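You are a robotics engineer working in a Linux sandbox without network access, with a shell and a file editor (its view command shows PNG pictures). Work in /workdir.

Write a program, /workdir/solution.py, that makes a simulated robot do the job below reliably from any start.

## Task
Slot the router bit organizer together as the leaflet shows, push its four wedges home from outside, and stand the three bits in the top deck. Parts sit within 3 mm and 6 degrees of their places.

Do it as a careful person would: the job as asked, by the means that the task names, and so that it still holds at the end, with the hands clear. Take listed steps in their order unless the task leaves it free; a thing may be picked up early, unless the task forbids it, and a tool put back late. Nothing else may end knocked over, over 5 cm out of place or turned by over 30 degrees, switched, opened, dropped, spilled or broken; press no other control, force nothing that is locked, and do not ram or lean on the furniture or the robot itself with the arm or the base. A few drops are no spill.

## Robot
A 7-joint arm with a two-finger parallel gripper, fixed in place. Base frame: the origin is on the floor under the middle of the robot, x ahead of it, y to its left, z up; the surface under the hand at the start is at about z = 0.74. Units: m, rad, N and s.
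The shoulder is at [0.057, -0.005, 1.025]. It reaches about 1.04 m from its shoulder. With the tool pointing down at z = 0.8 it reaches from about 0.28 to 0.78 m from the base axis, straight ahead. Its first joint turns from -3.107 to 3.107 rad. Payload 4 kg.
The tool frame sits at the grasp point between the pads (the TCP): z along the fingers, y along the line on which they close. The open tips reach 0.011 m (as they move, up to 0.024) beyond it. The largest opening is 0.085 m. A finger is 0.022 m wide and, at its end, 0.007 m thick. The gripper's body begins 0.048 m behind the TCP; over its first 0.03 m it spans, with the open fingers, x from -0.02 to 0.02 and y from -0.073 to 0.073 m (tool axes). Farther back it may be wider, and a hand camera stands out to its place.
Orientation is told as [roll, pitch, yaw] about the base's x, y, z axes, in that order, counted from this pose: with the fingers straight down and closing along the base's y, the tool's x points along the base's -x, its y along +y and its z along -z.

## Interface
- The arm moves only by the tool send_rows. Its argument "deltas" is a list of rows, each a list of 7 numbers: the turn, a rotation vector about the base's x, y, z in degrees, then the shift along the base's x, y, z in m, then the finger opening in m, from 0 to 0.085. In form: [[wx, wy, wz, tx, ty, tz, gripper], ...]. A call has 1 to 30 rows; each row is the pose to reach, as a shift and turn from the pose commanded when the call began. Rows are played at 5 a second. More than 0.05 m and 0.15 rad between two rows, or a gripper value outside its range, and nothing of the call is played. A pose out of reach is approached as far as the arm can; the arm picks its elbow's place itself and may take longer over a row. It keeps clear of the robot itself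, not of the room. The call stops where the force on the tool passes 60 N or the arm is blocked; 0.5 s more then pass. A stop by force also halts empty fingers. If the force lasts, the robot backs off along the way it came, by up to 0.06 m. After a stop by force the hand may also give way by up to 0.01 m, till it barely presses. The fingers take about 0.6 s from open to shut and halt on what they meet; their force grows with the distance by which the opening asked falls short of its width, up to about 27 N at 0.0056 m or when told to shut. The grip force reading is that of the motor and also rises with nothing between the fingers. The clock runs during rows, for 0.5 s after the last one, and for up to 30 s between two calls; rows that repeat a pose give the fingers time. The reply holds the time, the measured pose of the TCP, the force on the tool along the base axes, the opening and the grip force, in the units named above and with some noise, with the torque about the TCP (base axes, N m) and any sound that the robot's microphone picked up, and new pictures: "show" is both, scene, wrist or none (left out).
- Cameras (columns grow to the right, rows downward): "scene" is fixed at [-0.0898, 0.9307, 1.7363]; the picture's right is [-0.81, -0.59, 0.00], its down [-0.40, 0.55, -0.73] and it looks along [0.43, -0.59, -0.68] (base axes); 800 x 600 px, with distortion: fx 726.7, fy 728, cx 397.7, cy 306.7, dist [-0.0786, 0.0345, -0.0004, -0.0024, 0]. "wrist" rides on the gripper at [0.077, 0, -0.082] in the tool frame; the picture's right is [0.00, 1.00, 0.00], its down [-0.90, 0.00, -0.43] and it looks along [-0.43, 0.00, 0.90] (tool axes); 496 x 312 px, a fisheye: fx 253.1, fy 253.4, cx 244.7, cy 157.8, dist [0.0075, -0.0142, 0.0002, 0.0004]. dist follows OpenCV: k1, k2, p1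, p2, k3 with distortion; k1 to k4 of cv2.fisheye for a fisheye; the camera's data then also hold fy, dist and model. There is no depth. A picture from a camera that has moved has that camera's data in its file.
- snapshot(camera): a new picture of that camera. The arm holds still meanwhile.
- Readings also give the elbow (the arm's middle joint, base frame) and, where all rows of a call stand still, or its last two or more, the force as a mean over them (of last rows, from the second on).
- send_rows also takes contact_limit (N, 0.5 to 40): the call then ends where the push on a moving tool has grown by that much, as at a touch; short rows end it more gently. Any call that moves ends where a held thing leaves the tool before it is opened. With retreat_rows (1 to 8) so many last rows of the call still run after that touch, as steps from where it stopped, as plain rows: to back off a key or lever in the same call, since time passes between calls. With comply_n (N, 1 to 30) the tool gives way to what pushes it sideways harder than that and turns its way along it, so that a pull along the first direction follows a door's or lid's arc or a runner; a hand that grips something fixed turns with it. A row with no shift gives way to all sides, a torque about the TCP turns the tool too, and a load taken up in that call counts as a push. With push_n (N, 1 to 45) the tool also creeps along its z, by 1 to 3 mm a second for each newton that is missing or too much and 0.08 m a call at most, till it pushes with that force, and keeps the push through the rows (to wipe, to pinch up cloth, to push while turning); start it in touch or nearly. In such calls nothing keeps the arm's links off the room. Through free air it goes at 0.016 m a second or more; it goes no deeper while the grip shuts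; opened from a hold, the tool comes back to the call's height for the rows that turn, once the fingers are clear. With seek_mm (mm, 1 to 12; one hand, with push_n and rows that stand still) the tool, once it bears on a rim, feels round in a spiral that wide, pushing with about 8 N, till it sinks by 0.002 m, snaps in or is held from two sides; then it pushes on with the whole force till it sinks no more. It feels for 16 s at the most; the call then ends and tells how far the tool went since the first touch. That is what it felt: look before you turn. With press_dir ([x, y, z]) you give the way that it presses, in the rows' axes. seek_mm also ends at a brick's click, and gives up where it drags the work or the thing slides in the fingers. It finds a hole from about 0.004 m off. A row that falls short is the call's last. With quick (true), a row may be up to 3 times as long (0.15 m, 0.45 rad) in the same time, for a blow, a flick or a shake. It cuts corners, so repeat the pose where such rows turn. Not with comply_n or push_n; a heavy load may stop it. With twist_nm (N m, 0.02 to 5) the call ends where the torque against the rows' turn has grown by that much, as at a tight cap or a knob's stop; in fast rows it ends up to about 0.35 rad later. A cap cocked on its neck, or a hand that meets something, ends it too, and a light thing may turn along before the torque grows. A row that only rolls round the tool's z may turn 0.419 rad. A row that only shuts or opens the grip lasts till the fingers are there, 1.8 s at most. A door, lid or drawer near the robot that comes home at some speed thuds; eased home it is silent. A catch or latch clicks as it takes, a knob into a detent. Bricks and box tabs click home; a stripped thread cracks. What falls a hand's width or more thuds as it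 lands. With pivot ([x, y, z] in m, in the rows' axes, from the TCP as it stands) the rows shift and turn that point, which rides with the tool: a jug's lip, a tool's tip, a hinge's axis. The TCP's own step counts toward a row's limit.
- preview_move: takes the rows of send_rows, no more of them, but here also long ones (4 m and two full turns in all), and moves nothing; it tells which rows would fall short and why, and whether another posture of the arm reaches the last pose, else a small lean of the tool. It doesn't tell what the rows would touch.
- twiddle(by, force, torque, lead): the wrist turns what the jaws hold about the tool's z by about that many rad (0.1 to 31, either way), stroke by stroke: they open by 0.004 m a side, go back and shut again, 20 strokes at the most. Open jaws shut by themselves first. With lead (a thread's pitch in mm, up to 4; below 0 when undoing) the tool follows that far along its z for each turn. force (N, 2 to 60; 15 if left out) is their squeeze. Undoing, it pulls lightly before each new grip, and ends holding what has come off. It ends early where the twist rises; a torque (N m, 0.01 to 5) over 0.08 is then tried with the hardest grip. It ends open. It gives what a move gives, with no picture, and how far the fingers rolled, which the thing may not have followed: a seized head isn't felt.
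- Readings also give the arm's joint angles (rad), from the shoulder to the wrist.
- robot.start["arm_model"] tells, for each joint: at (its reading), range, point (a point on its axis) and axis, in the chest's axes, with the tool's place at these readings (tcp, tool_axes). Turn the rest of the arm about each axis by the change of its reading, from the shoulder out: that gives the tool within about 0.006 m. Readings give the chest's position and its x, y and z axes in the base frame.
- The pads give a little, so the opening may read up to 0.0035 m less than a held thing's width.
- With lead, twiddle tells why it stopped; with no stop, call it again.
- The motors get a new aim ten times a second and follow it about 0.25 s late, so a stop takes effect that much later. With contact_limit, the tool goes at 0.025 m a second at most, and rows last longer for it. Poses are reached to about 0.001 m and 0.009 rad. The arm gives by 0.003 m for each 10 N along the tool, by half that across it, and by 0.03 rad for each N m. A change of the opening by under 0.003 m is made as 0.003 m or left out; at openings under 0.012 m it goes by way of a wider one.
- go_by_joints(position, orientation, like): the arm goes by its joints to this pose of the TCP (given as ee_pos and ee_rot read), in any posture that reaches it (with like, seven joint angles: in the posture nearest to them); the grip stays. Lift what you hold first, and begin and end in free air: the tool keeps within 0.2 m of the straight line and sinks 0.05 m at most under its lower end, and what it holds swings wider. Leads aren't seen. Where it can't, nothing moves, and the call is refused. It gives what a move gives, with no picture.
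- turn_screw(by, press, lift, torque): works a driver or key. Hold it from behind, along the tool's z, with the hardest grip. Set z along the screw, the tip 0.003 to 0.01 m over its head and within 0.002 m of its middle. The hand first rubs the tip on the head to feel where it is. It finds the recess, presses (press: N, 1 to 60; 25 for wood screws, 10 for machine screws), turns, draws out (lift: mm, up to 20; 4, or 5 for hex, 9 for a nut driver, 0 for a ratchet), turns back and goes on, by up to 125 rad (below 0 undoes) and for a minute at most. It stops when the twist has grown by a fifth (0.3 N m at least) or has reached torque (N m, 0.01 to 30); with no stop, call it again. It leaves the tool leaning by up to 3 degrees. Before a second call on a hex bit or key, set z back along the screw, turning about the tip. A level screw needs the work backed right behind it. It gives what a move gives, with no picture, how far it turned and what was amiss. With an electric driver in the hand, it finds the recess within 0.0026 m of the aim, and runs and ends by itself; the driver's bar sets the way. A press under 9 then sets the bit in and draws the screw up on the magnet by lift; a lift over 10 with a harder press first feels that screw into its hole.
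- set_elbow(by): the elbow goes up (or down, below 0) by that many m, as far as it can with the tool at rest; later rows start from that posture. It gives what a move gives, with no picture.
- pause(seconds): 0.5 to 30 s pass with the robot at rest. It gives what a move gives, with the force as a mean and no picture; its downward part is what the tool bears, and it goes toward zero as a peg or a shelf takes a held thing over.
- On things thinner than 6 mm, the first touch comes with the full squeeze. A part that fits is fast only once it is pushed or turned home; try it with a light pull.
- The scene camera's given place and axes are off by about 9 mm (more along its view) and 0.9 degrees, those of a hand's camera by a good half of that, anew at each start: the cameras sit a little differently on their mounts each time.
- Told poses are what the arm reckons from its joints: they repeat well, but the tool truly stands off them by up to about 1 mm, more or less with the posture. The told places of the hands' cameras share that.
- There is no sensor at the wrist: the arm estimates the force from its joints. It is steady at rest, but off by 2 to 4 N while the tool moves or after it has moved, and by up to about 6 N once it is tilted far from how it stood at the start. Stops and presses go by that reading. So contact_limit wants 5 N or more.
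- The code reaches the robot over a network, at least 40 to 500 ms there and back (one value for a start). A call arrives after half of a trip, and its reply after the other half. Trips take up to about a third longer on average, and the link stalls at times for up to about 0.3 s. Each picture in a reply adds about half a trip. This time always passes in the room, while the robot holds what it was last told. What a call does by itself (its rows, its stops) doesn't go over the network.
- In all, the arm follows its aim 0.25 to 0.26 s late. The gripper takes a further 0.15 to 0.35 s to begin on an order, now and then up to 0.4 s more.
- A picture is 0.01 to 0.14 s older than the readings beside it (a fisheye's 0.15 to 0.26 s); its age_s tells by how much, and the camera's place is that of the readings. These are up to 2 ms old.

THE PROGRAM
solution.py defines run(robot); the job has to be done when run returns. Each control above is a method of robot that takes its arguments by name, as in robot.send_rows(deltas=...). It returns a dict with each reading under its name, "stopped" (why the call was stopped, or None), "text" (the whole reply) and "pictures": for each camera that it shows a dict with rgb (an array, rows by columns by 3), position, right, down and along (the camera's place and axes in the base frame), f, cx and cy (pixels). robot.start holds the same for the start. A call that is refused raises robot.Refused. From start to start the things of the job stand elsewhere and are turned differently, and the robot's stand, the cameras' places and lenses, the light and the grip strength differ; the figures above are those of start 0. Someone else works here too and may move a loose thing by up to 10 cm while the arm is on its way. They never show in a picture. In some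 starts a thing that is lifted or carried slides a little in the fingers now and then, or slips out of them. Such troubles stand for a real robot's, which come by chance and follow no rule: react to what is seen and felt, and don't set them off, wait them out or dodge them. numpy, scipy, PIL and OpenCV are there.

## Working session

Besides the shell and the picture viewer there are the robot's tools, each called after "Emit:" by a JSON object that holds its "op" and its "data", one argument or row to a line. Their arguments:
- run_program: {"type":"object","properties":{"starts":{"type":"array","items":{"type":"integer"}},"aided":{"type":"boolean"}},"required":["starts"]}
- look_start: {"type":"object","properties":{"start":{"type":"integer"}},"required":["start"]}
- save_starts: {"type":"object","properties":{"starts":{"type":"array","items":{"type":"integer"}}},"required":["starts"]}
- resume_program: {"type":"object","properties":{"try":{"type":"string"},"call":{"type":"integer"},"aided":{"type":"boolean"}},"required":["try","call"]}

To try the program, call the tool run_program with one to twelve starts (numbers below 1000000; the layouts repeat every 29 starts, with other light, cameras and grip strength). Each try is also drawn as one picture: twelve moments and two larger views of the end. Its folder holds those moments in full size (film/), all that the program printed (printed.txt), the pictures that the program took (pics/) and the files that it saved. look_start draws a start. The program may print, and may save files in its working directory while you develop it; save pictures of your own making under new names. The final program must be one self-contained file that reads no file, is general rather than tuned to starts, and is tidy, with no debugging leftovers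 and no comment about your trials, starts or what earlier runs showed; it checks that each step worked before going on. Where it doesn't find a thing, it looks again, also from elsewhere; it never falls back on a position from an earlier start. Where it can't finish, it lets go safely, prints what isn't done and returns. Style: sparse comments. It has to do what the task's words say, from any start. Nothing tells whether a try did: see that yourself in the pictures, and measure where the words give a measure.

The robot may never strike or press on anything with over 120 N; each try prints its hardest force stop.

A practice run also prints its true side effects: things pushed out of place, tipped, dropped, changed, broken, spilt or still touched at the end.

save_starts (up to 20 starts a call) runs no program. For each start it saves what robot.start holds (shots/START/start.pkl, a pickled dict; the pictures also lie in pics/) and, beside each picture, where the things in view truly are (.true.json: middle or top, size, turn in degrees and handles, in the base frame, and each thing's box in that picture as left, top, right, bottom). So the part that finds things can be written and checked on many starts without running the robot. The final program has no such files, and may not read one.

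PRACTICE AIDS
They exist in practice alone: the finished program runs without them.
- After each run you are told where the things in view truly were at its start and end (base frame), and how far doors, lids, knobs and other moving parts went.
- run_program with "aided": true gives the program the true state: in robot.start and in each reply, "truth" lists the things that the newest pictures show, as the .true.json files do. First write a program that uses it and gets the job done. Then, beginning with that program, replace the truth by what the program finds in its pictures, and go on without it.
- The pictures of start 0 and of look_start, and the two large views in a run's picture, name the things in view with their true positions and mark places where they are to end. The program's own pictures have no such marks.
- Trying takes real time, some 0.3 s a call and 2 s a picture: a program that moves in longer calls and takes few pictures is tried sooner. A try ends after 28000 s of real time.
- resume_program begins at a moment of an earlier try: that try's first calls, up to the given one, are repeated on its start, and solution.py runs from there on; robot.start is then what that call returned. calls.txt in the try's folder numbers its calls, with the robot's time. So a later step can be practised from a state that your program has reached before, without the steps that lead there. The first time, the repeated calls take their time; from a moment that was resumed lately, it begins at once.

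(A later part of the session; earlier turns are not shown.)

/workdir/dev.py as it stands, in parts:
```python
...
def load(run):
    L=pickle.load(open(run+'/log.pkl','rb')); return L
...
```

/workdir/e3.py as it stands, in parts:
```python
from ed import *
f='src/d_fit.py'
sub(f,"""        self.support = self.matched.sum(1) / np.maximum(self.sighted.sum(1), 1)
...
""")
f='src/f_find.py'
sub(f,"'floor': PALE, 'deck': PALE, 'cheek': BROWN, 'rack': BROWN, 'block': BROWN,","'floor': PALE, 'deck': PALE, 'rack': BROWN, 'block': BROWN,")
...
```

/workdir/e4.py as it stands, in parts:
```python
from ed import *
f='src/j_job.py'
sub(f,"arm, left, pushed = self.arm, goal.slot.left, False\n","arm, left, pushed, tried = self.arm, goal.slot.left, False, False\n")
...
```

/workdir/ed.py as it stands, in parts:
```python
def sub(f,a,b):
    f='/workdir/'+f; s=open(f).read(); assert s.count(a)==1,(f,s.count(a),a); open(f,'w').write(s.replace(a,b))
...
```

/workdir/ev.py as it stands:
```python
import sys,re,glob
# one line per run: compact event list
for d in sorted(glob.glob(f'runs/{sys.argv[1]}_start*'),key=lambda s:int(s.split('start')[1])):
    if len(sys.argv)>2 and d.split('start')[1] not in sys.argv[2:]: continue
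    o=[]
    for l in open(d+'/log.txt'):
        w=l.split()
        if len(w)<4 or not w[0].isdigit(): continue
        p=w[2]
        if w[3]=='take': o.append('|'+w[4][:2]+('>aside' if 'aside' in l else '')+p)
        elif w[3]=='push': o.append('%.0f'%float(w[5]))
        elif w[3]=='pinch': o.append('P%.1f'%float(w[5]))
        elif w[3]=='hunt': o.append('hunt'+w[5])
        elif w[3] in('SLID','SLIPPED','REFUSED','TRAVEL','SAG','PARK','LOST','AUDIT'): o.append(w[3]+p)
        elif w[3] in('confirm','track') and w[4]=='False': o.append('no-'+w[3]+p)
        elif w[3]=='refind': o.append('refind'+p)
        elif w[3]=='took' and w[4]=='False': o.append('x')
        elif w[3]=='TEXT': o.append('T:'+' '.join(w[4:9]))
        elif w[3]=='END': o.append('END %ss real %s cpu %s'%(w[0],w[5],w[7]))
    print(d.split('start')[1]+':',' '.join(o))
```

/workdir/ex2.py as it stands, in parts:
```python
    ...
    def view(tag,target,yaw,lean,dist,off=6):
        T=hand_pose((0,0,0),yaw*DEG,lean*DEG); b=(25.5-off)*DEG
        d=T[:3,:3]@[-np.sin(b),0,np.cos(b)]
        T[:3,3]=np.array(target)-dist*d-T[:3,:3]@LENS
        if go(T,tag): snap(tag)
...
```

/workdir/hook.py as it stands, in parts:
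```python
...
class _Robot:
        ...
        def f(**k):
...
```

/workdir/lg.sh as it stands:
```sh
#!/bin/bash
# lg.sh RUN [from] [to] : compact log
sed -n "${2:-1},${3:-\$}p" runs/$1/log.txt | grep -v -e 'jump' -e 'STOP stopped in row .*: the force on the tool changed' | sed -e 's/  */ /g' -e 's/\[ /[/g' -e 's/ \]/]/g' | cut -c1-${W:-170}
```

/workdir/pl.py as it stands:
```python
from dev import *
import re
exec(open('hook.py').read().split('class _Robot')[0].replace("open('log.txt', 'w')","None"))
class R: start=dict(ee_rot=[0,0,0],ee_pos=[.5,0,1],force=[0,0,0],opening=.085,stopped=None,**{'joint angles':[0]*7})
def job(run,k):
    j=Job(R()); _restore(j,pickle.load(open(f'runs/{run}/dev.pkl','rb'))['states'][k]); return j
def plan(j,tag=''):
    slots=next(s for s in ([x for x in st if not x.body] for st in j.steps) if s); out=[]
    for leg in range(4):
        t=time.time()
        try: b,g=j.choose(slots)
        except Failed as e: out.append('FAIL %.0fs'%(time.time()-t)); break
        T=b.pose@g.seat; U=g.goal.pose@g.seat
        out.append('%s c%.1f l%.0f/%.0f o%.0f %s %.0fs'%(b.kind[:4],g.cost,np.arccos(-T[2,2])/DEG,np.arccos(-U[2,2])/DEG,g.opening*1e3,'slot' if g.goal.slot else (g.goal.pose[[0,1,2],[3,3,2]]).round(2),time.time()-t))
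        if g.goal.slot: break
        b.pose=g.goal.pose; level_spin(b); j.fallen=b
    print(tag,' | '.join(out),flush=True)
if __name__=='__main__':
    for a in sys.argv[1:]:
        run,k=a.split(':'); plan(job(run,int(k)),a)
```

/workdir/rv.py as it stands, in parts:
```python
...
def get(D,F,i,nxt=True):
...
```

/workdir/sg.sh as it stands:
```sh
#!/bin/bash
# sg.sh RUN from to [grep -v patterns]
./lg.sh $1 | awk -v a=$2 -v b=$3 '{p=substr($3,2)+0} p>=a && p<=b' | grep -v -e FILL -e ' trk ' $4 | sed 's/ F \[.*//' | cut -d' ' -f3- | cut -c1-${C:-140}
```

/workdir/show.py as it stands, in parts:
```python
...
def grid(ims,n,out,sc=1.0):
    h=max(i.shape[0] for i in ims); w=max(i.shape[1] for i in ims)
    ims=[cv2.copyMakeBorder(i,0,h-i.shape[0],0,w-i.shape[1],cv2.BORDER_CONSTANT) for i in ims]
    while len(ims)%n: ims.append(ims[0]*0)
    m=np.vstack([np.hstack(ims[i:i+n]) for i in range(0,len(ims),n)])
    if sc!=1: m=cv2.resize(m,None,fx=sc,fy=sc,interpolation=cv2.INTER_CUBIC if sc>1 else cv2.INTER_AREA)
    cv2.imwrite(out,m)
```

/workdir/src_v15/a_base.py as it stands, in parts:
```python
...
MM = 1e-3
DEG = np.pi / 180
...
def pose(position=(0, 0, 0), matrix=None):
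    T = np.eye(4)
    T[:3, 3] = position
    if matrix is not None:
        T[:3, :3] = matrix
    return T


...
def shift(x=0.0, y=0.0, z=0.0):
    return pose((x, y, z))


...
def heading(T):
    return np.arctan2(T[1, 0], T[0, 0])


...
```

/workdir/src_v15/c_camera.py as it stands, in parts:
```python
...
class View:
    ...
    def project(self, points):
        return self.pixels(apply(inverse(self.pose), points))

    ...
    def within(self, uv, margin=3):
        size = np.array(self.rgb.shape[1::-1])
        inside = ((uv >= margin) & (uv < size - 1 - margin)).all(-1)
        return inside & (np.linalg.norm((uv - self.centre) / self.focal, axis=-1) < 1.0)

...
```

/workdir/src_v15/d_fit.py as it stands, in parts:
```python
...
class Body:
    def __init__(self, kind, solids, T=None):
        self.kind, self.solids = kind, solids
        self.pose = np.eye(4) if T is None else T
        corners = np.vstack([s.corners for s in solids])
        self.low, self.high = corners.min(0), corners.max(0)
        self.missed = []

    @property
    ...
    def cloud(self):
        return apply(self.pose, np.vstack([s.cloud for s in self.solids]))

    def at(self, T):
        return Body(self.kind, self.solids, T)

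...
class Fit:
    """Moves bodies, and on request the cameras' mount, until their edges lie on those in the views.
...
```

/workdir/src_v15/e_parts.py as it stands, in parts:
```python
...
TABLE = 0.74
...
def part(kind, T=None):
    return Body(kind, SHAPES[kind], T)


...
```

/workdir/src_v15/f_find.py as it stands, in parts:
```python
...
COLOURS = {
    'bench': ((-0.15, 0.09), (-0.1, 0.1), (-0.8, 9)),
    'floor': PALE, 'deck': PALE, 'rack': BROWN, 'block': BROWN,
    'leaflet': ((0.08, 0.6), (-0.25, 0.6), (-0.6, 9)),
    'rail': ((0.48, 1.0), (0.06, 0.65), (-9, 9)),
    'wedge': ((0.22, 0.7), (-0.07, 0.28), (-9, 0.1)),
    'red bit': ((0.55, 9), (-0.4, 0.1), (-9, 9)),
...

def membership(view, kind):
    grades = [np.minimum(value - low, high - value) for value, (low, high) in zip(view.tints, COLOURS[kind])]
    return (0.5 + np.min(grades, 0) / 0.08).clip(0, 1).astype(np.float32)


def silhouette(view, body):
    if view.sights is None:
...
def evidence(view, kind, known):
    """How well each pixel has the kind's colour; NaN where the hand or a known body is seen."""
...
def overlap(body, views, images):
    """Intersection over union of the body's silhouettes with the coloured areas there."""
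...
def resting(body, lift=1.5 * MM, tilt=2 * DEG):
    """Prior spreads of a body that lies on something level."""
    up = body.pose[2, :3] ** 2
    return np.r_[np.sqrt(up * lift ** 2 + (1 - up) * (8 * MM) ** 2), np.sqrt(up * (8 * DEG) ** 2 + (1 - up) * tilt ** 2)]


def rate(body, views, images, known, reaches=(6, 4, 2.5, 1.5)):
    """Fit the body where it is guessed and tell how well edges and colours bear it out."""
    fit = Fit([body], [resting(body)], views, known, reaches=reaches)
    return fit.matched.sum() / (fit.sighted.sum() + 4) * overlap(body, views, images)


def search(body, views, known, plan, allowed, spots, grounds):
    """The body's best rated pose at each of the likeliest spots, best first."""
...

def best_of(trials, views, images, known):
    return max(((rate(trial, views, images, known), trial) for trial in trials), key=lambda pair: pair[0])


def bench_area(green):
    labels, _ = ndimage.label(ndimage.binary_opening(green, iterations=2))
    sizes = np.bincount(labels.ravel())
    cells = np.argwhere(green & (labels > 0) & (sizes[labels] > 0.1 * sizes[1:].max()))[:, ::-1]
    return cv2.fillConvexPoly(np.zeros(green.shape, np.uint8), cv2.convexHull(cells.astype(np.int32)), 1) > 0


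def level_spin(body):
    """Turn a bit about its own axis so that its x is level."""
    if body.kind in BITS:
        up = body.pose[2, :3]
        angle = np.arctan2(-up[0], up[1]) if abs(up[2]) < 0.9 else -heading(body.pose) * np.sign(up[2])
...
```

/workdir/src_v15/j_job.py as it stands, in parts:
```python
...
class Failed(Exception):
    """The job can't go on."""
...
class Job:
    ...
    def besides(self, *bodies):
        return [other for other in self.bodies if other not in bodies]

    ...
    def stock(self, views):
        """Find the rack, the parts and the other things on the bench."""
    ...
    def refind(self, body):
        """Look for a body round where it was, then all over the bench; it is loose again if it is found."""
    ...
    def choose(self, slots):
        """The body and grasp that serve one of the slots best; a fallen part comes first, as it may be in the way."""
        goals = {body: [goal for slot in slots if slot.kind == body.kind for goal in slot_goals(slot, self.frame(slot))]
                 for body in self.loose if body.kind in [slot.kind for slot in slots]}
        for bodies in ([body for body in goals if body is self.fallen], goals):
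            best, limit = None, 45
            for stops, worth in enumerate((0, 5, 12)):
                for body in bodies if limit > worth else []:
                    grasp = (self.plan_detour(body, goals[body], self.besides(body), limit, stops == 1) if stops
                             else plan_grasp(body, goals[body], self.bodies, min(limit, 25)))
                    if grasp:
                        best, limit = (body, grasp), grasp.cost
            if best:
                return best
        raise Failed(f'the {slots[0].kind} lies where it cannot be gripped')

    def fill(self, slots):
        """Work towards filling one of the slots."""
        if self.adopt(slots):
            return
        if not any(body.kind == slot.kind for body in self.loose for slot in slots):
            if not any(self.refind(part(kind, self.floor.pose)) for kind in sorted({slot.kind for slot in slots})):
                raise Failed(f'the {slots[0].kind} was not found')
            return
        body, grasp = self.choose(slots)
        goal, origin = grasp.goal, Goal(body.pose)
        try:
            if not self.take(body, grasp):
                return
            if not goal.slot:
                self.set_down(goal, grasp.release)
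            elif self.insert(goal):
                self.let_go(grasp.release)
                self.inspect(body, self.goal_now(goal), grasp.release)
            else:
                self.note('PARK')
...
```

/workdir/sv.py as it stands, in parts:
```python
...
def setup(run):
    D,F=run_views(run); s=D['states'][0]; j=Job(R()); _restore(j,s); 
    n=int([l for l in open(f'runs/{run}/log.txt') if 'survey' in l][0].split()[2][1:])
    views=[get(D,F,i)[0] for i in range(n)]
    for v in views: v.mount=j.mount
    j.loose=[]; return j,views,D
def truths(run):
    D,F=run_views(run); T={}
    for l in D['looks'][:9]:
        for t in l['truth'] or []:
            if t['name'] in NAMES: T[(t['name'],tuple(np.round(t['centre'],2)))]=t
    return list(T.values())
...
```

View /workdir/v/a.jpg

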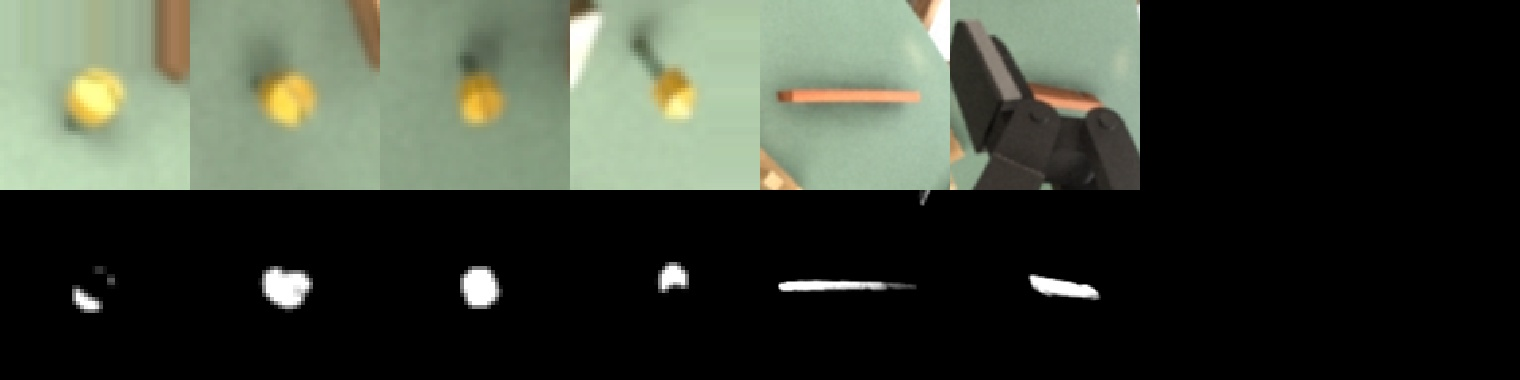

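```bash
cd /workdir && cat ed.py && python - <<'EOF'
from ed import *
sub('f_find.py','''def membership(view, kind):
    grades = [np.minimum(value - low, high - value) for value, (low, high) in zip(view.tints, COLOURS[kind])]
''','''def membership(view, kind):
    """How well each pixel has the kind's colour; an overexposed one may be redder or yellower than it shows."""
    slack = np.moveaxis((view.smooth > 248) * [0.15, 0.3, 0], -1, 0)
    grades = [np.minimum(value + more - low, high - value)
              for value, more, (low, high) in zip(view.tints, slack, COLOURS[kind])]
''')
sub('f_find.py','''def best_of(trials, views, images, known):
    return max(((rate(trial, views, images, known), trial) for trial in trials), key=lambda pair: pair[0])
''','''def best_of(trials, views, images, known):
    """The best rated trial; a doubtful one is jogged, as its edges may have caught on the wrong ones."""
    ground, best = trials[0].cloud[:, 2].min(), (0, trials[0])
    for attempt in range(4):
        score, body = max(((rate(trial, views, images, known), trial) for trial in trials), key=lambda pair: pair[0])
        if score < best[0] + 0.02:
            break
        best = score, body
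        if not 0.15 < score < 0.66:
            break
        axes = body.pose[:3, np.abs(body.pose[2, :3]).argsort()[:2]].T
        step, drop = min(6 * MM, body.radius / 7), min(0, ground - body.cloud[:, 2].min())
        trials = [body.at(shift(*(size * step * axis)[:2], drop) @ body.pose) for axis in axes for size in (-2, -1, 1, 2)]
    return best
''')
EOF
cat > t2.py <<'EOF'
from sv import *
j,views,D=setup('016_start20'); j.stock(views); j.loose=[b for b in j.loose if b.kind!='wedge']; b=part('wedge')
for sc,seen in search(b,views,j.besides(b),j.plan,j.area,9,(TABLE+MM,)):
    im=[evidence(v,b.kind,j.besides(b)) for v in views]; f=Fit([seen],[resting(seen)],views,j.besides(b),reaches=(2,1.5))
    print(round(sc,2),(seen.middle*1e3).round(),seen.pose[2,:3].round(1),'ov %.2f'%overlap(seen,views,im),f.matched[0],f.sighted[0])
ims=[]
for P,k in (([.61,.076,.75],'wedge'),([.074,.893,.745],'wedge')):
  for v in views:
    uv=v.project(np.array([P]))
    if v.within(uv)[0]:
        r=24; u=uv[0].astype(int); c=lambda im:cv2.resize(cv2.getRectSubPix(im,(2*r,2*r),tuple(map(float,u))),(190,190),interpolation=cv2.INTER_NEAREST)
        ims.append(np.vstack([c(v.rgb[:,:,::-1].copy()),c(np.dstack([np.uint8(membership(v,k)*255)]*3))]))
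        print(k,[round(float(t[u[1],u[0]]),2) for t in v.tints],v.rgb[u[1],u[0]])
grid(ims,8,'v/a.jpg')
EOF
python t2.py
```

```text
def sub(f,a,b):
    f='/workdir/'+f; s=open(f).read(); assert s.count(a)==1,(f,s.count(a),a); open(f,'w').write(s.replace(a,b))
def method(f,name,new):
    """replace a method/function (by name) with new text"""
    import re
    f='/workdir/'+f; L=open(f).read().split('\n')
    i=[k for k,l in enumerate(L) if re.match(r'\s*(def|class) '+name+r'[(:]',l)]; assert len(i)==1,(name,i); i=i[0]
    ind=len(L[i])-len(L[i].lstrip()); j=i+1
    while j<len(L) and (not L[j].strip() or len(L[j])-len(L[j].lstrip())>ind): j+=1
    while not L[j-1].strip(): j-=1
    if new is None:
        while j<len(L) and not L[j].strip(): j+=1
        L[i:j]=[]
    else: L[i:j]=new.strip('\n').split('\n')
    open(f,'w').write('\n'.join(L))
0.72 [238. 298. 749.] [ 0. -0.  1.] ov 0.76 [  0. 114.  90. 119.   0.   0. 123. 115. 106.] [  0. 116. 118. 121.   0.   0. 124. 115. 106.]
0.64 [719. 319. 751.] [0. 0. 1.] ov 0.76 [  0. 103.   0.   0.   0.   0.   0.   0.   0.] [  0. 118.   0.   0.   0.   0.   0.   0.   0.]
0.62 [670. 373. 750.] [-0. -0.  1.] ov 0.69 [  0. 111.  41.   0.   0.   0.   0.  34.   0.] [  0. 124.  41.   0.   0.   0.   0.  41.   0.]
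0.56 [ 74. 891. 747.] [ 0.5 -0.  -0.9] ov 0.64 [ 0.  0.  0.  0. 91.  0.  0.  0.  0.] [  0.   0.   0.   0. 100.   0.   0.   0.   0.]
0.45 [ 69. 730. 752.] [ 0. -0. -1.] ov 0.53 [ 0.  0.  0.  0. 94.  0.  0.  0.  0.] [  0.   0.   0.   0. 106.   0.   0.   0.   0.]
0.45 [ 70. 776. 752.] [ 0.5  0.  -0.9] ov 0.56 [ 0.  0.  0.  0. 65.  0.  0.  0.  0.] [ 0.  0.  0.  0. 82.  0.  0.  0.  0.]
0.41 [ 73. 850. 751.] [-0.  0.  1.] ov 0.53 [ 0.  0.  0.  0. 98.  0.  0.  0.  0.] [  0.   0.   0.   0. 124.   0.   0.   0.   0.]
0.21 [237. 645. 750.] [0. 1. 0.] ov 0.51 [ 0.  0.  0. 59. 12.  0. 36. 37. 48.] [  0.   0.   0. 117.  27.   0.  43. 113. 102.]
0.14 [ 67. 822. 747.] [-0. -1. -0.] ov 0.37 [ 0.  0.  0.  0. 33.  0.  0.  0.  0.] [ 0.  0.  0.  0. 85.  0.  0.  0.  0.]
wedge [0.29, -0.05, -0.41] [164 138 123]
wedge [0.29, -0.08, -0.38] [143 120 109]
wedge [0.34, -0.05, -0.42] [125  99  86]
wedge [0.23, 0.01, -0.35] [133 119  99]
wedge [0.47, 0.13, -0.06] [252 180 134]
wedge [0.58, 0.19, -0.84] [109  67  45]Traceback (most recent call last):
  File "<stdin>", line 2, in <module>
  File "/workdir/ed.py", line 2, in sub
    f='/workdir/'+f; s=open(f).read(); assert s.count(a)==1,(f,s.count(a),a); open(f,'w').write(s.replace(a,b))
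                       ~~~~^^^
FileNotFoundError: [Errno 2] No such file or directory: '/workdir/f_find.py'
```

View /workdir/v/a.jpg

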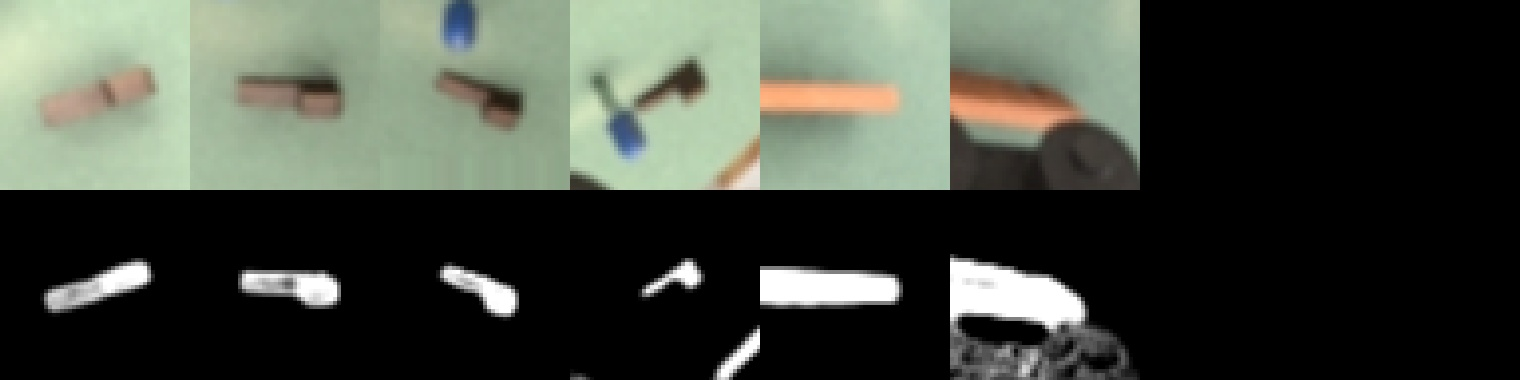

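```bash
cd /workdir && sed -i "s#f='/workdir/'+f;#f='/workdir/src/'+f.split('/')[-1];#" ed.py && python - <<'EOF'
from ed import *
sub('f_find.py','''def membership(view, kind):
    grades = [np.minimum(value - low, high - value) for value, (low, high) in zip(view.tints, COLOURS[kind])]
''','''def membership(view, kind):
    """How well each pixel has the kind's colour; an overexposed one may be redder or yellower than it shows."""
    slack = np.moveaxis((view.smooth > 248) * [0.15, 0.3, 0], -1, 0)
    grades = [np.minimum(value + more - low, high - value)
              for value, more, (low, high) in zip(view.tints, slack, COLOURS[kind])]
''')
sub('f_find.py','''def best_of(trials, views, images, known):
    return max(((rate(trial, views, images, known), trial) for trial in trials), key=lambda pair: pair[0])
''','''def best_of(trials, views, images, known):
    """The best rated trial; a doubtful one is jogged, as its edges may have caught on the wrong ones."""
    ground, best = trials[0].cloud[:, 2].min(), (0, trials[0])
    for attempt in range(4):
        score, body = max(((rate(trial, views, images, known), trial) for trial in trials), key=lambda pair: pair[0])
        if score < best[0] + 0.02:
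            break
        best = score, body
        if not 0.15 < score < 0.66:
            break
        axes = body.pose[:3, np.abs(body.pose[2, :3]).argsort()[:2]].T
        step, drop = min(6 * MM, body.radius / 7), min(0, ground - body.cloud[:, 2].min())
        trials = [body.at(shift(*(size * step * axis)[:2], drop) @ body.pose) for axis in axes for size in (-2, -1, 1, 2)]
    return best
''')
sub('f_find.py',"((0.22, 0.7), (-0.07, 0.28)","((0.22, 0.7), (-0.11, 0.28)")
EOF
OMP_NUM_THREADS=1 OPENBLAS_NUM_THREADS=1 python sb.py 2>&1 | tail -30
```

```text
3:0 28s  
3:3 34s  
3:4 41s  
4:5 34s  
3:6 41s  
3:7 35s  
4:10 36s  
5:11 30s  
5:12 28s  
6:13 30s  
4:14 29s  
6:15 34s wedg e3,-6 s0.65; deck e3,1 s0.79; red  e3,1 s0.76; blue e3,-1 s0.53 
3:16 28s wedg e1,-5 s0.68 
6:17 33s MISS yell e33,-14 s0.73 
5:18 30s  
6:19 33s rail e3,0 s0.72; deck e4,1 s0.73; wedg e3,1 s0.66 
6:20 37s yell e1,1 s0.50 
5:21 38s MISS wedg e224,2 s0.73 
5:22 34s wedg e3,1 s0.63 
6:23 34s  
6:24 33s  
5:25 34s  
6:26 33s wedg e1,-1 s0.56 
6:27 33s  
6:28 23s wedg e1,-6 s0.68 
```

```bash
cd /workdir && cat > t2.py <<'EOF'
from sv import *
for run,k in (('016_start17','yellow bit'),('015_start21','wedge')):
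  j,views,D=setup(run); j.stock(views); j.loose=[b for b in j.loose if b.kind!=k]; b=part(k)
  print([(t['centre']) for t in truths(run) if NAMES[t['name']]==k])
  for sc,seen in search(b,views,j.besides(b),j.plan,j.area,9 if k=='wedge' else 3,(TABLE+MM,)):
    im=[evidence(v,b.kind,j.besides(b)) for v in views]; f=Fit([seen],[resting(seen)],views,j.besides(b),reaches=(2,1.5))
    print(round(sc,2),(seen.middle*1e3).round(),seen.pose[2,:3].round(1),'ov %.2f'%overlap(seen,views,im),f.matched[0],f.sighted[0])
EOF
python t2.py
```

```text
[[0.808, 0.364, 0.765]]
0.73 [838. 375. 751.] [-0.  1.  0.] ov 0.91 [ 0.  0.  0.  0. 62.  0.  0.  0.  0.] [ 0.  0.  0.  0. 71.  0.  0.  0.  0.]
0.69 [810. 364. 766.] [0. 0. 1.] ov 0.83 [ 0.  0.  0.  0. 51.  0.  0.  0.  0.] [ 0.  0.  0.  0. 58.  0.  0.  0.  0.]
[[0.695, 0.166, 0.75], [0.336, 0.374, 0.752], [0.483, 0.348, 0.752], [0.344, 0.15, 0.75]]
0.73 [483. 348. 751.] [ 0. -0.  1.] ov 0.81 [  0.   0.  94.  84.  94.   0.   0. 102.   0.] [  0.   0. 116.  92.  96.   0.   0. 110.   0.]
0.67 [695. 166. 749.] [0. 0. 1.] ov 0.71 [  0.   0.   0. 114. 115. 124.   0.   0.   0.] [  0.   0.   0. 124. 124. 124.   0.   0.   0.]
0.66 [336. 374. 752.] [0. 0. 1.] ov 0.77 [ 46. 102.  83.  96.  30.   0.  97. 105.  83.] [ 52. 115.  98.  96.  52.   0. 116. 117. 101.]
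0.63 [ 715. -117.  749.] [-0.2  1.   0.2] ov 0.69 [ 0.  0.  0.  0.  0.  0.  0. 80.  0.] [ 0.  0.  0.  0.  0. 12.  0. 92.  0.]
0.58 [344. 150. 749.] [-0.  0.  1.] ov 0.68 [  0.   0.   0.  89. 106. 113.   0.   0.   0.] [  0.   0.   0. 117. 109. 124.   0.   0.   0.]
0.33 [951.  77. 747.] [ 0. -1.  0.] ov 0.50 [ 0.  0.  0.  0.  0. 66.  0.  0.  0.] [  0.   0.   0.   0.   0. 114.   0.   0.   0.]
0.25 [890.  31. 750.] [ 0.4  0.1 -0.9] ov 0.43 [ 0.  0.  0.  0.  0. 68.  0.  0.  0.] [  0.   0.   0.   0.   0. 113.   0.   0.   0.]
0.22 [785. -76. 747.] [-0. -1.  0.] ov 0.45 [ 0.  0.  0.  0. 11. 49.  0.  0.  0.] [  0.   0.   0.   0.  18. 101.   0.   0.   0.]
0.19 [-84. 906. 749.] [ 0.5 -0.1 -0.9] ov 0.41 [60. 17.  0.  0.  0.  0.  0.  0.  0.] [110.  48.   0.   0.   0.   0.   0.   0.   0.]
```

```bash
cd /workdir && grep FILL runs/016_start15/log.txt | tail -1; grep FILL runs/016_start28/log.txt | tail -1; cat > t3.py <<'EOF'
from pl import *
for run in ('016_start15','016_start28'):
    S=pickle.load(open(f'runs/{run}/dev.pkl','rb'))['states']; j=job(run,len(S)-1)
    b=[b for b in j.loose if b.kind=='wedge'][0]
    print((b.middle*1e3).round(),b.pose[2,:3].round(2),heading(b.pose)/DEG,[(o.kind,round(cKDTree(o.cloud).query(b.cloud)[0].min()*1e3)) for o in j.besides(b) if np.linalg.norm(o.middle-b.middle)<.3])
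EOF
python t3.py; python rv.py 016_start15 "[0,1,4,5]" 4 0.8; cp v/a.jpg v/a20.jpg;  python rv.py 016_start28 "[0,1,4,5]" 4 0.8; python -c "
import cv2,numpy as np
cv2.imwrite('v/a.jpg',np.vstack([cv2.imread('v/a20.jpg'),cv2.imread('v/a.jpg')]))"
```

```text
653 c312 p105 FILL 19 ['top wedge of the left cheek']
487 c233 p83 FILL 17 ['top wedge of the right cheek']
[788.  61. 744.] [ 0.45 -0.03 -0.89] 178.640861101572 [('red bit', 157), ('blue bit', 225), ('block', 64)]
[ 752. -315.  744.] [ 0.46  0.07 -0.89] 124.09472712641647 [('red bit', 82), ('yellow bit', 187), ('block', 90)]
```

```bash
cd /workdir && python - <<'EOF'
from ed import *
sub('f_find.py','''    """Fit the body where it is guessed and tell how well edges and colours bear it out."""
    fit = Fit([body], [resting(body)], views, known, reaches=reaches)
    return fit.matched.sum() / (fit.sighted.sum() + 4) * overlap(body, views, images)
''','''    """Fit the body where it is guessed and tell how well edges and colours bear it out; upright is likelier."""
    fit = Fit([body], [resting(body)], views, known, reaches=reaches)
    share = fit.matched.sum() / (fit.sighted.sum() + 4 + 0.05 * fit.sighted.max())
    return share * overlap(body, views, images) * (1 if body.pose[2, 2] > 0.9 else 0.9)
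''')
sub('j_job.py','''            if best:
                return best
        raise Failed(f'the {slots[0].kind} lies where it cannot be gripped')
''','''            if best:
                return best
        return None, None
''')
sub('j_job.py','''        body, grasp = self.choose(slots)
''','''        body, grasp = self.choose(slots)
        if not grasp:
            return self.look_again(slots)
''')
sub('j_job.py','''    def fill(self, slots):
''','''    def look_again(self, slots):
        """Check a part for which there's no grasp, as it may have been misjudged from afar."""
        for body in self.loose:
            if body.kind in [slot.kind for slot in slots] and body.doubts < 2:
                body.doubts += 1
                return self.refind(body)
        raise Failed(f'the {slots[0].kind} lies where it cannot be gripped')

    def fill(self, slots):
''')
sub('d_fit.py',"        self.missed = []\n","        self.missed, self.doubts = [], 0\n")
EOF
sed -i 's/        try: b,g=j.choose(slots)/        b,g=j.choose(slots)/; s/        except Failed as e: out/        if not g: out/' pl.py
OMP_NUM_THREADS=1 OPENBLAS_NUM_THREADS=1 python sb.py 2>&1 | tail -30 | grep -v 's  $'; ./sg.sh 016_start26 70 92 "-e conf"
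```

```text
6:15 38s wedg e3,0 s0.58; deck e3,1 s0.78; red  e3,1 s0.72; blue e3,-1 s0.47 
6:17 35s wedg e2,1 s0.57 
6:19 37s rail e3,0 s0.69; deck e4,1 s0.72; wedg e3,1 s0.65 
6:20 38s yell e1,1 s0.49 
5:21 38s wedg e1,-1 s0.57 
5:22 35s wedg e3,1 s0.62 
6:26 30s wedg e1,-1 s0.55 
p70 track True [0. 0.38 -0.27 0.25 0.3 -0.03] [-0.15 0.1 0.02 -0.01 0.02 -0.06]
p70 pinch opening 29.6
p70 adopt lower wedge of the right cheek astray 0.48 short -0.4
p70 take wedge [473. 534. 750.] cost 1.8 lean 2 open 30/24 seat [17.5 0. 27.] -> top wedge of the left cheek
p74 gripped d [-0.09 0.13 0.27 -0.01 -0.1 0.04] s 0.39
p74 took True opening 11.5
p75 track True [-0.44 -0.88 0. 0.02 -0.07 -0.12] [-0.09 0.22 0. -0.01 0. -0.01]
p75 miss astray 20.26 short 37.29
p76 track True [-0.14 -0.05 0. -0.11 0.12 0.05] [-0.09 0.22 0.01 -0.03 0.02 0.02]
p76 miss astray 0.37 short 29.86
p76 push short 11.21 off [-11.21 -0.1 0.51] rot [-0.26 0.31 0.05]
p77 track True [1.93 0.23 0.06 0.02 -0.08 0.16] [-0.04 0.19 -0.02 0.01 -0. -0.03]
p77 miss astray 0.69 short 13.03
p78 track True [-1.48 0.58 -0.15 0.31 -0.09 -0.2] [0.13 0.13 0. -0.01 0.02 -0.21]
p78 pinch opening 29.6
p78 adopt top wedge of the left cheek astray 0.69 short -0.4
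p78 take wedge [748. 252. 749.] cost 4.5 lean 10 open 36/30 seat [13. 2.7 34.7] -> aside
p82 gripped d [-0.21 0.15 0.43 -0.14 -0.28 0.07] s 0.54
p82 took True opening 17.9
p83 take wedge [608. 120. 750.] cost 0.2 lean 0 open 30/24 seat [17.5 0. 27.] -> top wedge of the right cheek
p87 gripped d [-0.61 -0.01 1.28 -0.01 -0. 0.05] s 0.43
p87 took True opening 11.5
p88 track True [0.39 0.62 0.12 -0.08 -0.13 0.14] [-0.02 -0.02 0.07 -0. -0.03 0.07]
p88 miss astray 19.55 short 38.1
p89 track True [0.08 0.18 0.24 -0.02 0.03 -0.02] [-0.02 -0.13 0.01 0.01 -0.07 0.17]
p89 miss astray 0.43 short 29.15
p89 push short 12.14 off [12.14 -0.36 0.61] rot [0.05 -0.01 -0.3]
p90 track True [-2.03 0.12 0.36 0.1 0.02 0.16] [-0.04 -0.13 0.1 -0. 0. 0.11]
p90 miss astray 0.8 short 14.1
p91 track True [1.59 0.04 -0.67 -0.04 0.01 0.04] [-0.12 0.1 0.01 -0. 0.04 -0.08]
p91 pinch opening 29.6
p91 adopt top wedge of the right cheek astray 0.8 short -0.4
p91 take yellow bit [585. 348. 765.] cost 0.2 lean 1 open 37/31 seat [0. 0. 54.9] -> yellow bit
```

```bash
cd /workdir && cat tw.py; python tw.py 016_start26 wedge 76 130 | cut -c1-200 | awk 'NR%3==1' | head -20; ./sg.sh 016_start26 100 130 "-e track -e inhand"
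```

```text
import pickle,sys,numpy as np
d=pickle.load(open(f'runs/{sys.argv[1]}/dev.pkl','rb'))
a,b=int(sys.argv[3]),int(sys.argv[4])
for i in range(a-1,b):
    L=d['looks'][i]
    for t in (L['truth'] or []):
        if sys.argv[2] in t.get('name',''):
            print('p%d'%(i+1), {k:v for k,v in t.items() if k not in('box','size','handles')})
p76 {'name': 'locking wedge', 'centre': [0.297, 0.59, 0.847], 'yaw': 135.0, 'tilt': 1, 'foot_top_z': [0.836, 0.858]}
p76 {'name': 'locking wedge', 'centre': [0.747, 0.252, 0.75], 'yaw': 99.0, 'tilt': 0, 'foot_top_z': [0.74, 0.76]}
p77 {'name': 'locking wedge', 'centre': [0.387, 0.415, 0.812], 'yaw': -45.0, 'tilt': 0, 'foot_top_z': [0.802, 0.822]}
p78 {'name': 'locking wedge', 'centre': [0.275, 0.526, 0.812], 'yaw': 135.0, 'tilt': 0, 'foot_top_z': [0.802, 0.822]}
p79 {'name': 'locking wedge', 'centre': [0.318, 0.568, 0.846], 'yaw': 135.0, 'tilt': 0, 'foot_top_z': [0.836, 0.856]}
p79 {'name': 'locking wedge', 'centre': [0.747, 0.252, 0.75], 'yaw': 99.0, 'tilt': 0, 'foot_top_z': [0.74, 0.76]}
p80 {'name': 'locking wedge', 'centre': [0.385, 0.416, 0.812], 'yaw': -45.0, 'tilt': 0, 'foot_top_z': [0.802, 0.822]}
p81 {'name': 'locking wedge', 'centre': [0.275, 0.526, 0.812], 'yaw': 135.0, 'tilt': 0, 'foot_top_z': [0.802, 0.822]}
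p82 {'name': 'locking wedge', 'centre': [0.318, 0.568, 0.846], 'yaw': 135.0, 'tilt': 0, 'foot_top_z': [0.836, 0.856]}
p82 {'name': 'locking wedge', 'centre': [0.747, 0.251, 0.75], 'yaw': 99.0, 'tilt': 1, 'foot_top_z': [0.74, 0.761]}
p83 {'name': 'locking wedge', 'centre': [0.385, 0.416, 0.812], 'yaw': -45.0, 'tilt': 0, 'foot_top_z': [0.802, 0.822]}
p84 {'name': 'locking wedge', 'centre': [0.275, 0.526, 0.812], 'yaw': 135.0, 'tilt': 0, 'foot_top_z': [0.802, 0.822]}
p85 {'name': 'locking wedge', 'centre': [0.318, 0.568, 0.846], 'yaw': 135.0, 'tilt': 0, 'foot_top_z': [0.836, 0.856]}
p85 {'name': 'locking wedge', 'centre': [0.608, 0.12, 0.75], 'yaw': 90.0, 'tilt': 0, 'foot_top_z': [0.74, 0.76]}
p86 {'name': 'locking wedge', 'centre': [0.385, 0.416, 0.812], 'yaw': -45.0, 'tilt': 0, 'foot_top_z': [0.802, 0.822]}
p87 {'name': 'locking wedge', 'centre': [0.275, 0.526, 0.812], 'yaw': 135.0, 'tilt': 0, 'foot_top_z': [0.802, 0.822]}
p88 {'name': 'locking wedge', 'centre': [0.318, 0.568, 0.846], 'yaw': 135.0, 'tilt': 0, 'foot_top_z': [0.836, 0.856]}
p88 {'name': 'locking wedge', 'centre': [0.453, 0.432, 0.867], 'yaw': -45.0, 'tilt': 1, 'foot_top_z': [0.857, 0.877]}
p89 {'name': 'locking wedge', 'centre': [0.385, 0.416, 0.812], 'yaw': -45.0, 'tilt': 0, 'foot_top_z': [0.802, 0.822]}
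p90 {'name': 'locking wedge', 'centre': [0.273, 0.528, 0.812], 'yaw': 135.0, 'tilt': 0, 'foot_top_z': [0.802, 0.822]}
p100 conf s [0.68 0.85 0.8 0.]
p100 confirm True [-3.47 1.01 0.93] z 808.2
p100 take blue bit [708. 194. 767.] cost 0.2 lean 1 open 34/28 seat [0. 0. 55.] -> blue bit
p101 conf s [0.73 0.81 0.93 0.]
p101 confirm True [0.11 0.15 -0.11] z 740.6
p102 conf s [0.71 0.85 0.9 0.]
p102 confirm True [-0.42 0.09 0.24] z 740.9
p103 conf s [0.66 0.77 0.9 0.]
p103 confirm True [-0.21 0.18 -0.15] z 740.7
p104 gripped d [-0.34 0.04 1.08 -0.06 -0.09 -0.] s 0.55
p104 took True opening 15.7
p105 miss astray 0.21 short 59.96
p106 miss astray 0.29 short 31.32
p106 push short 1.52 off [-0.55 0.46 1.52] rot [0. -0.37 0.01]
p107 miss astray 0.68 short 1.24
p109 conf s [0.76 0.89 0.8 0.]
p109 confirm True [0.38 1.06 0.79] z 808.5
p109 adopt blue bit astray 1.13 short 0.79
p109 take red bit [299. 332. 761.] cost 0.2 lean 1 open 43/37 seat [0. 0. 54.6] -> red bit
p110 conf s [0.72 0.84 0.9 0.]
p110 confirm True [1.15 1.51 -0.17] z 739.2
p111 conf s [0.77 0.8 0.93 0.]
p111 confirm True [-0.31 0.54 0.33] z 739.4
p112 conf s [0.71 0.84 0.88 0.]
p112 confirm True [0.01 0.12 0.33] z 739.7
p113 gripped d [-0.65 0.01 1.18 0.02 -0. 0.] s 0.63
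p113 took True opening 24.8
p114 miss astray 0.61 short 59.52
p115 miss astray 0.23 short 31.81
p115 push short 4.02 off [-0.7 0.18 4.02] rot [0.39 0.23 0.01]
p115 push short 0.51 off [-1.13 0.34 0.51] rot [0.45 -0. 0.07]
p116 miss astray 1.12 short 0.64
p118 conf s [0.73 0.9 0.8 0.]
p118 confirm True [0.23 1.54 0.23] z 807.6
p118 adopt red bit astray 1.55 short 0.22
p118 take yellow bit [371. 515. 833.] cost 0.3 lean 5 open 37/31 seat [0. 0. 54.9] -> yellow bit
p119 conf s [0.6 0.79 0.7 0.]
p119 confirm True [1.49 -0.36 -0.22] z 808.1
p120 conf s [0.6 0.76 0.7 0.]
p120 confirm True [1.13 -0.01 0.13] z 808.3
p121 conf s [0.58 0.84 0.7 0.]
p121 confirm True [1.12 0. 0.25] z 808.7
p122 gripped d [-0.87 0.45 0.68 -0.07 -0.15 0.] s 0.67
p122 took True opening 18.9
p123 miss astray 0.63 short 59.41
p124 miss astray 0.28 short 31.34
p124 push short 1.14 off [-0.56 0.24 1.14] rot [0.12 -0.06 -0.04]
p125 miss astray 0.72 short 1.21
p127 conf s [0.72 0.85 0.8 0.]
p127 confirm True [-0.07 0.67 1.44] z 808.9
p127 adopt yellow bit astray 0.67 short 1.44
p127 AUDIT
p130 conf s [0.69 0.81 0.8 0.]
p130 confirm True [-0.64 0.79 0.19] z 807.9
p130 conf s [0.71 0.85 0.8 0.]
p130 confirm True [0.81 0.99 1.32] z 808.9
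p130 conf s [0.75 0.88 0.8 0.]
p130 confirm True [1.05 -0.11 0.63] z 808.3
p130 adopt red bit astray 1.09 short 0.16
p130 adopt yellow bit astray 1.28 short 1.31
p130 adopt blue bit astray 1.1 short 0.67
p130 END real 768 cpu 68
```

```bash
cd /workdir && cat > t4.py <<'EOF'
import pickle,sys,numpy as np
d=pickle.load(open(f'runs/016_start26/dev.pkl','rb'))
last={}
for i,L in enumerate(d['looks']):
    if i<85: continue
    o=[]
    for t in L['truth'] or []:
        if ('wedge' in t['name'] and abs(t['centre'][0]-.316)<.01) or 'floor' in t['name'] or 'yellow' in t['name']: 
            k=t['name'][:6]; v=(t['centre'],t['yaw'] if 'yell' not in k else 0,t['tilt'])
            if last.get(k)!=v: o.append((k,v)); last[k]=v
    if o: print('p%d'%(i+1),o)
EOF
python t4.py;  ./sg.sh 016_start26 91 100 "-e inhand"; python rv.py 016_start26 "[97,98,99,115,116,117]" 3 1
```

```text
p86 [('organi', ([0.35, 0.491, 0.748], -45.0, 0)), ('lockin', ([0.318, 0.568, 0.846], 135.0, 0)), ('yellow', ([0.584, 0.348, 0.765], 0, 0))]
p90 [('lockin', ([0.315, 0.571, 0.846], 135.0, 0))]
p91 [('lockin', ([0.317, 0.569, 0.846], 135.0, 0))]
p96 [('yellow', ([0.372, 0.514, 0.892], 0, 1))]
p97 [('yellow', ([0.372, 0.513, 0.864], 0, 1))]
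p98 [('yellow', ([0.372, 0.514, 0.833], 0, 1))]
p99 [('yellow', ([0.372, 0.514, 0.833], 0, 0))]
p116 [('lockin', ([0.315, 0.57, 0.846], 141.0, 0))]
p117 [('yellow', ([0.373, 0.514, 0.833], 0, 0))]
p122 [('yellow', ([0.373, 0.514, 0.834], 0, 2))]
p123 [('yellow', ([0.372, 0.513, 0.892], 0, 1))]
p124 [('yellow', ([0.373, 0.513, 0.864], 0, 1))]
p125 [('yellow', ([0.372, 0.514, 0.833], 0, 0))]
p91 track True [1.59 0.04 -0.67 -0.04 0.01 0.04] [-0.12 0.1 0.01 -0. 0.04 -0.08]
p91 pinch opening 29.6
p91 adopt top wedge of the right cheek astray 0.8 short -0.4
p91 take yellow bit [585. 348. 765.] cost 0.2 lean 1 open 37/31 seat [0. 0. 54.9] -> yellow bit
p92 conf s [0.68 0.79 0.79 0.]
p92 confirm True [-0.47 0.89 0.01] z 739.9
p93 conf s [0.69 0.81 0.82 0.]
p93 confirm True [0. -0.18 0.43] z 740.3
p94 conf s [0.68 0.84 0.87 0.]
p94 confirm True [-0.27 -0.04 0.24] z 740.5
p95 gripped d [-0.46 0.07 1.06 -0.09 -0.08 -0.] s 0.68
p95 took True opening 18.9
p96 track True [-0.06 -0.84 -0.21 -0.14 0. -0.16] [0.07 -0.08 0.05 -0. 0.02 -0.11]
p96 miss astray 0.49 short 59.81
p97 track True [-0.08 -0.16 0.09 -0.03 0.03 -0.] [0.16 0.1 0.16 -0.01 0.02 0.02]
p97 miss astray 0.46 short 31.63
p97 push short 1.33 off [-0.45 0.26 1.33] rot [0.31 -0.19 -0.13]
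p98 track True [0.09 0.07 0.01 0.04 -0.06 0.] [0.06 0.12 0.12 -0.01 -0.05 -0.01]
p98 miss astray 0.46 short 1.34
p100 track True [0.03 0.11 -0.04 -0.06 0.04 0.02] [0.08 0.11 0.1 0.01 -0.04 -0.04]
p100 conf s [0.68 0.85 0.8 0.]
p100 confirm True [-3.47 1.01 0.93] z 808.2
p100 take blue bit [708. 194. 767.] cost 0.2 lean 1 open 34/28 seat [0. 0. 55.] -> blue bit
```

View /workdir/v/a.jpg

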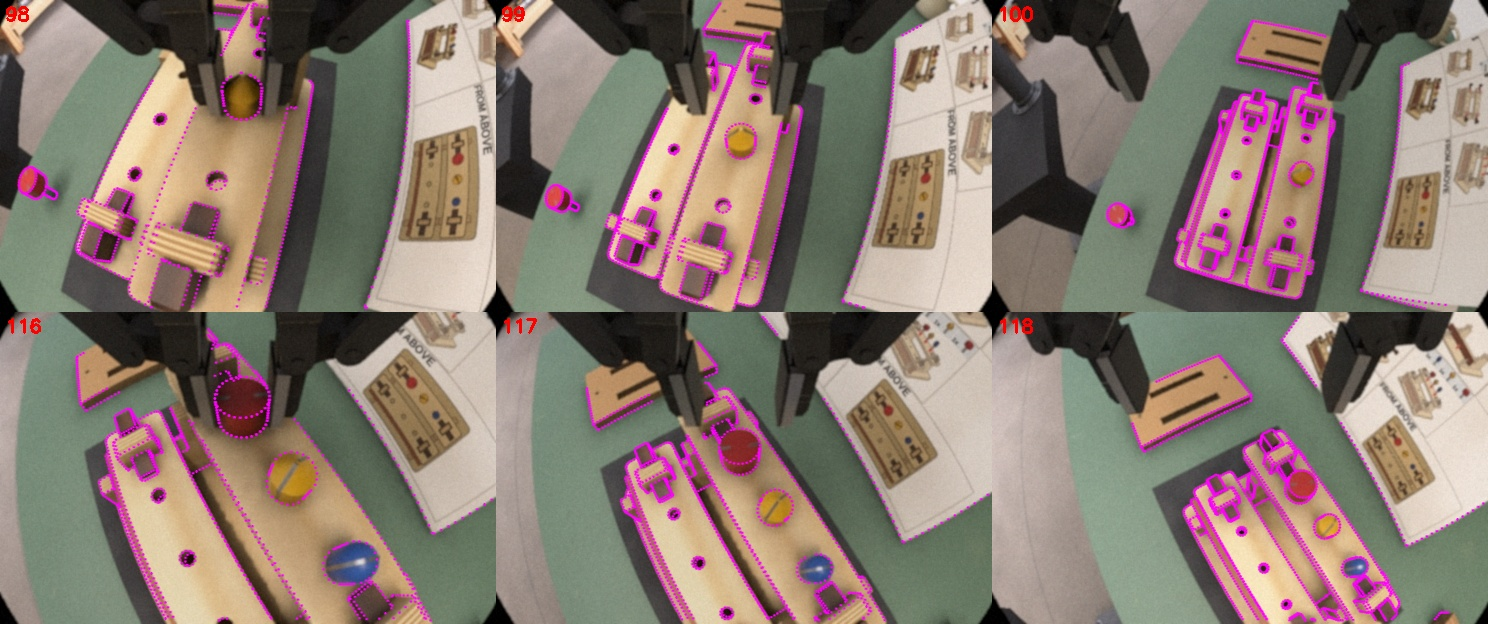

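```bash
cd /workdir && ls runs/016_start26 && cat runs/016_start26/printed.txt | head -5 && for r in runs/01[3-6]_*; do python ev.py ${r:5:3} ${r##*start} | grep -o '|rep[0-9]* [^|A]*' | tr '\n' ' '; done; echo
```

```text
calls.txt
dev.pkl
film
film.png
log.txt
pics
printed.txt
solution.py
The organizer is built and the bits stand in it.
|rep100 no-confirmp102 refindp105 x  |rep129 0 END 784s real 948 cpu 67 |rep83 1  |rep98 1  |rep104 2  |rep98 SLIPPEDp103 refindp112 END 698s real 927 cpu 67 |rep90 1 END 609s real 792 cpu 54 |rep80 1  |rep96 1 END 625s real 834 cpu 61 |rep104 0 END 669s real 845 cpu 61 |rep103 -0  |rep97 1  |rep126 SLIPPEDp130 refindp133  |rep133 1  |rep103 1  |rep139 29 2  |rep130 1  |rep116 3 3 2  |rep98 1  |rep157 2  |rep109 2  |rep104 -0  |rep104 1  |rep104 1  |rep125 1  |rep113 0  |rep105 2  |rep99 1  |rep110 1  |rep109 4 1  |rep95 1  
```

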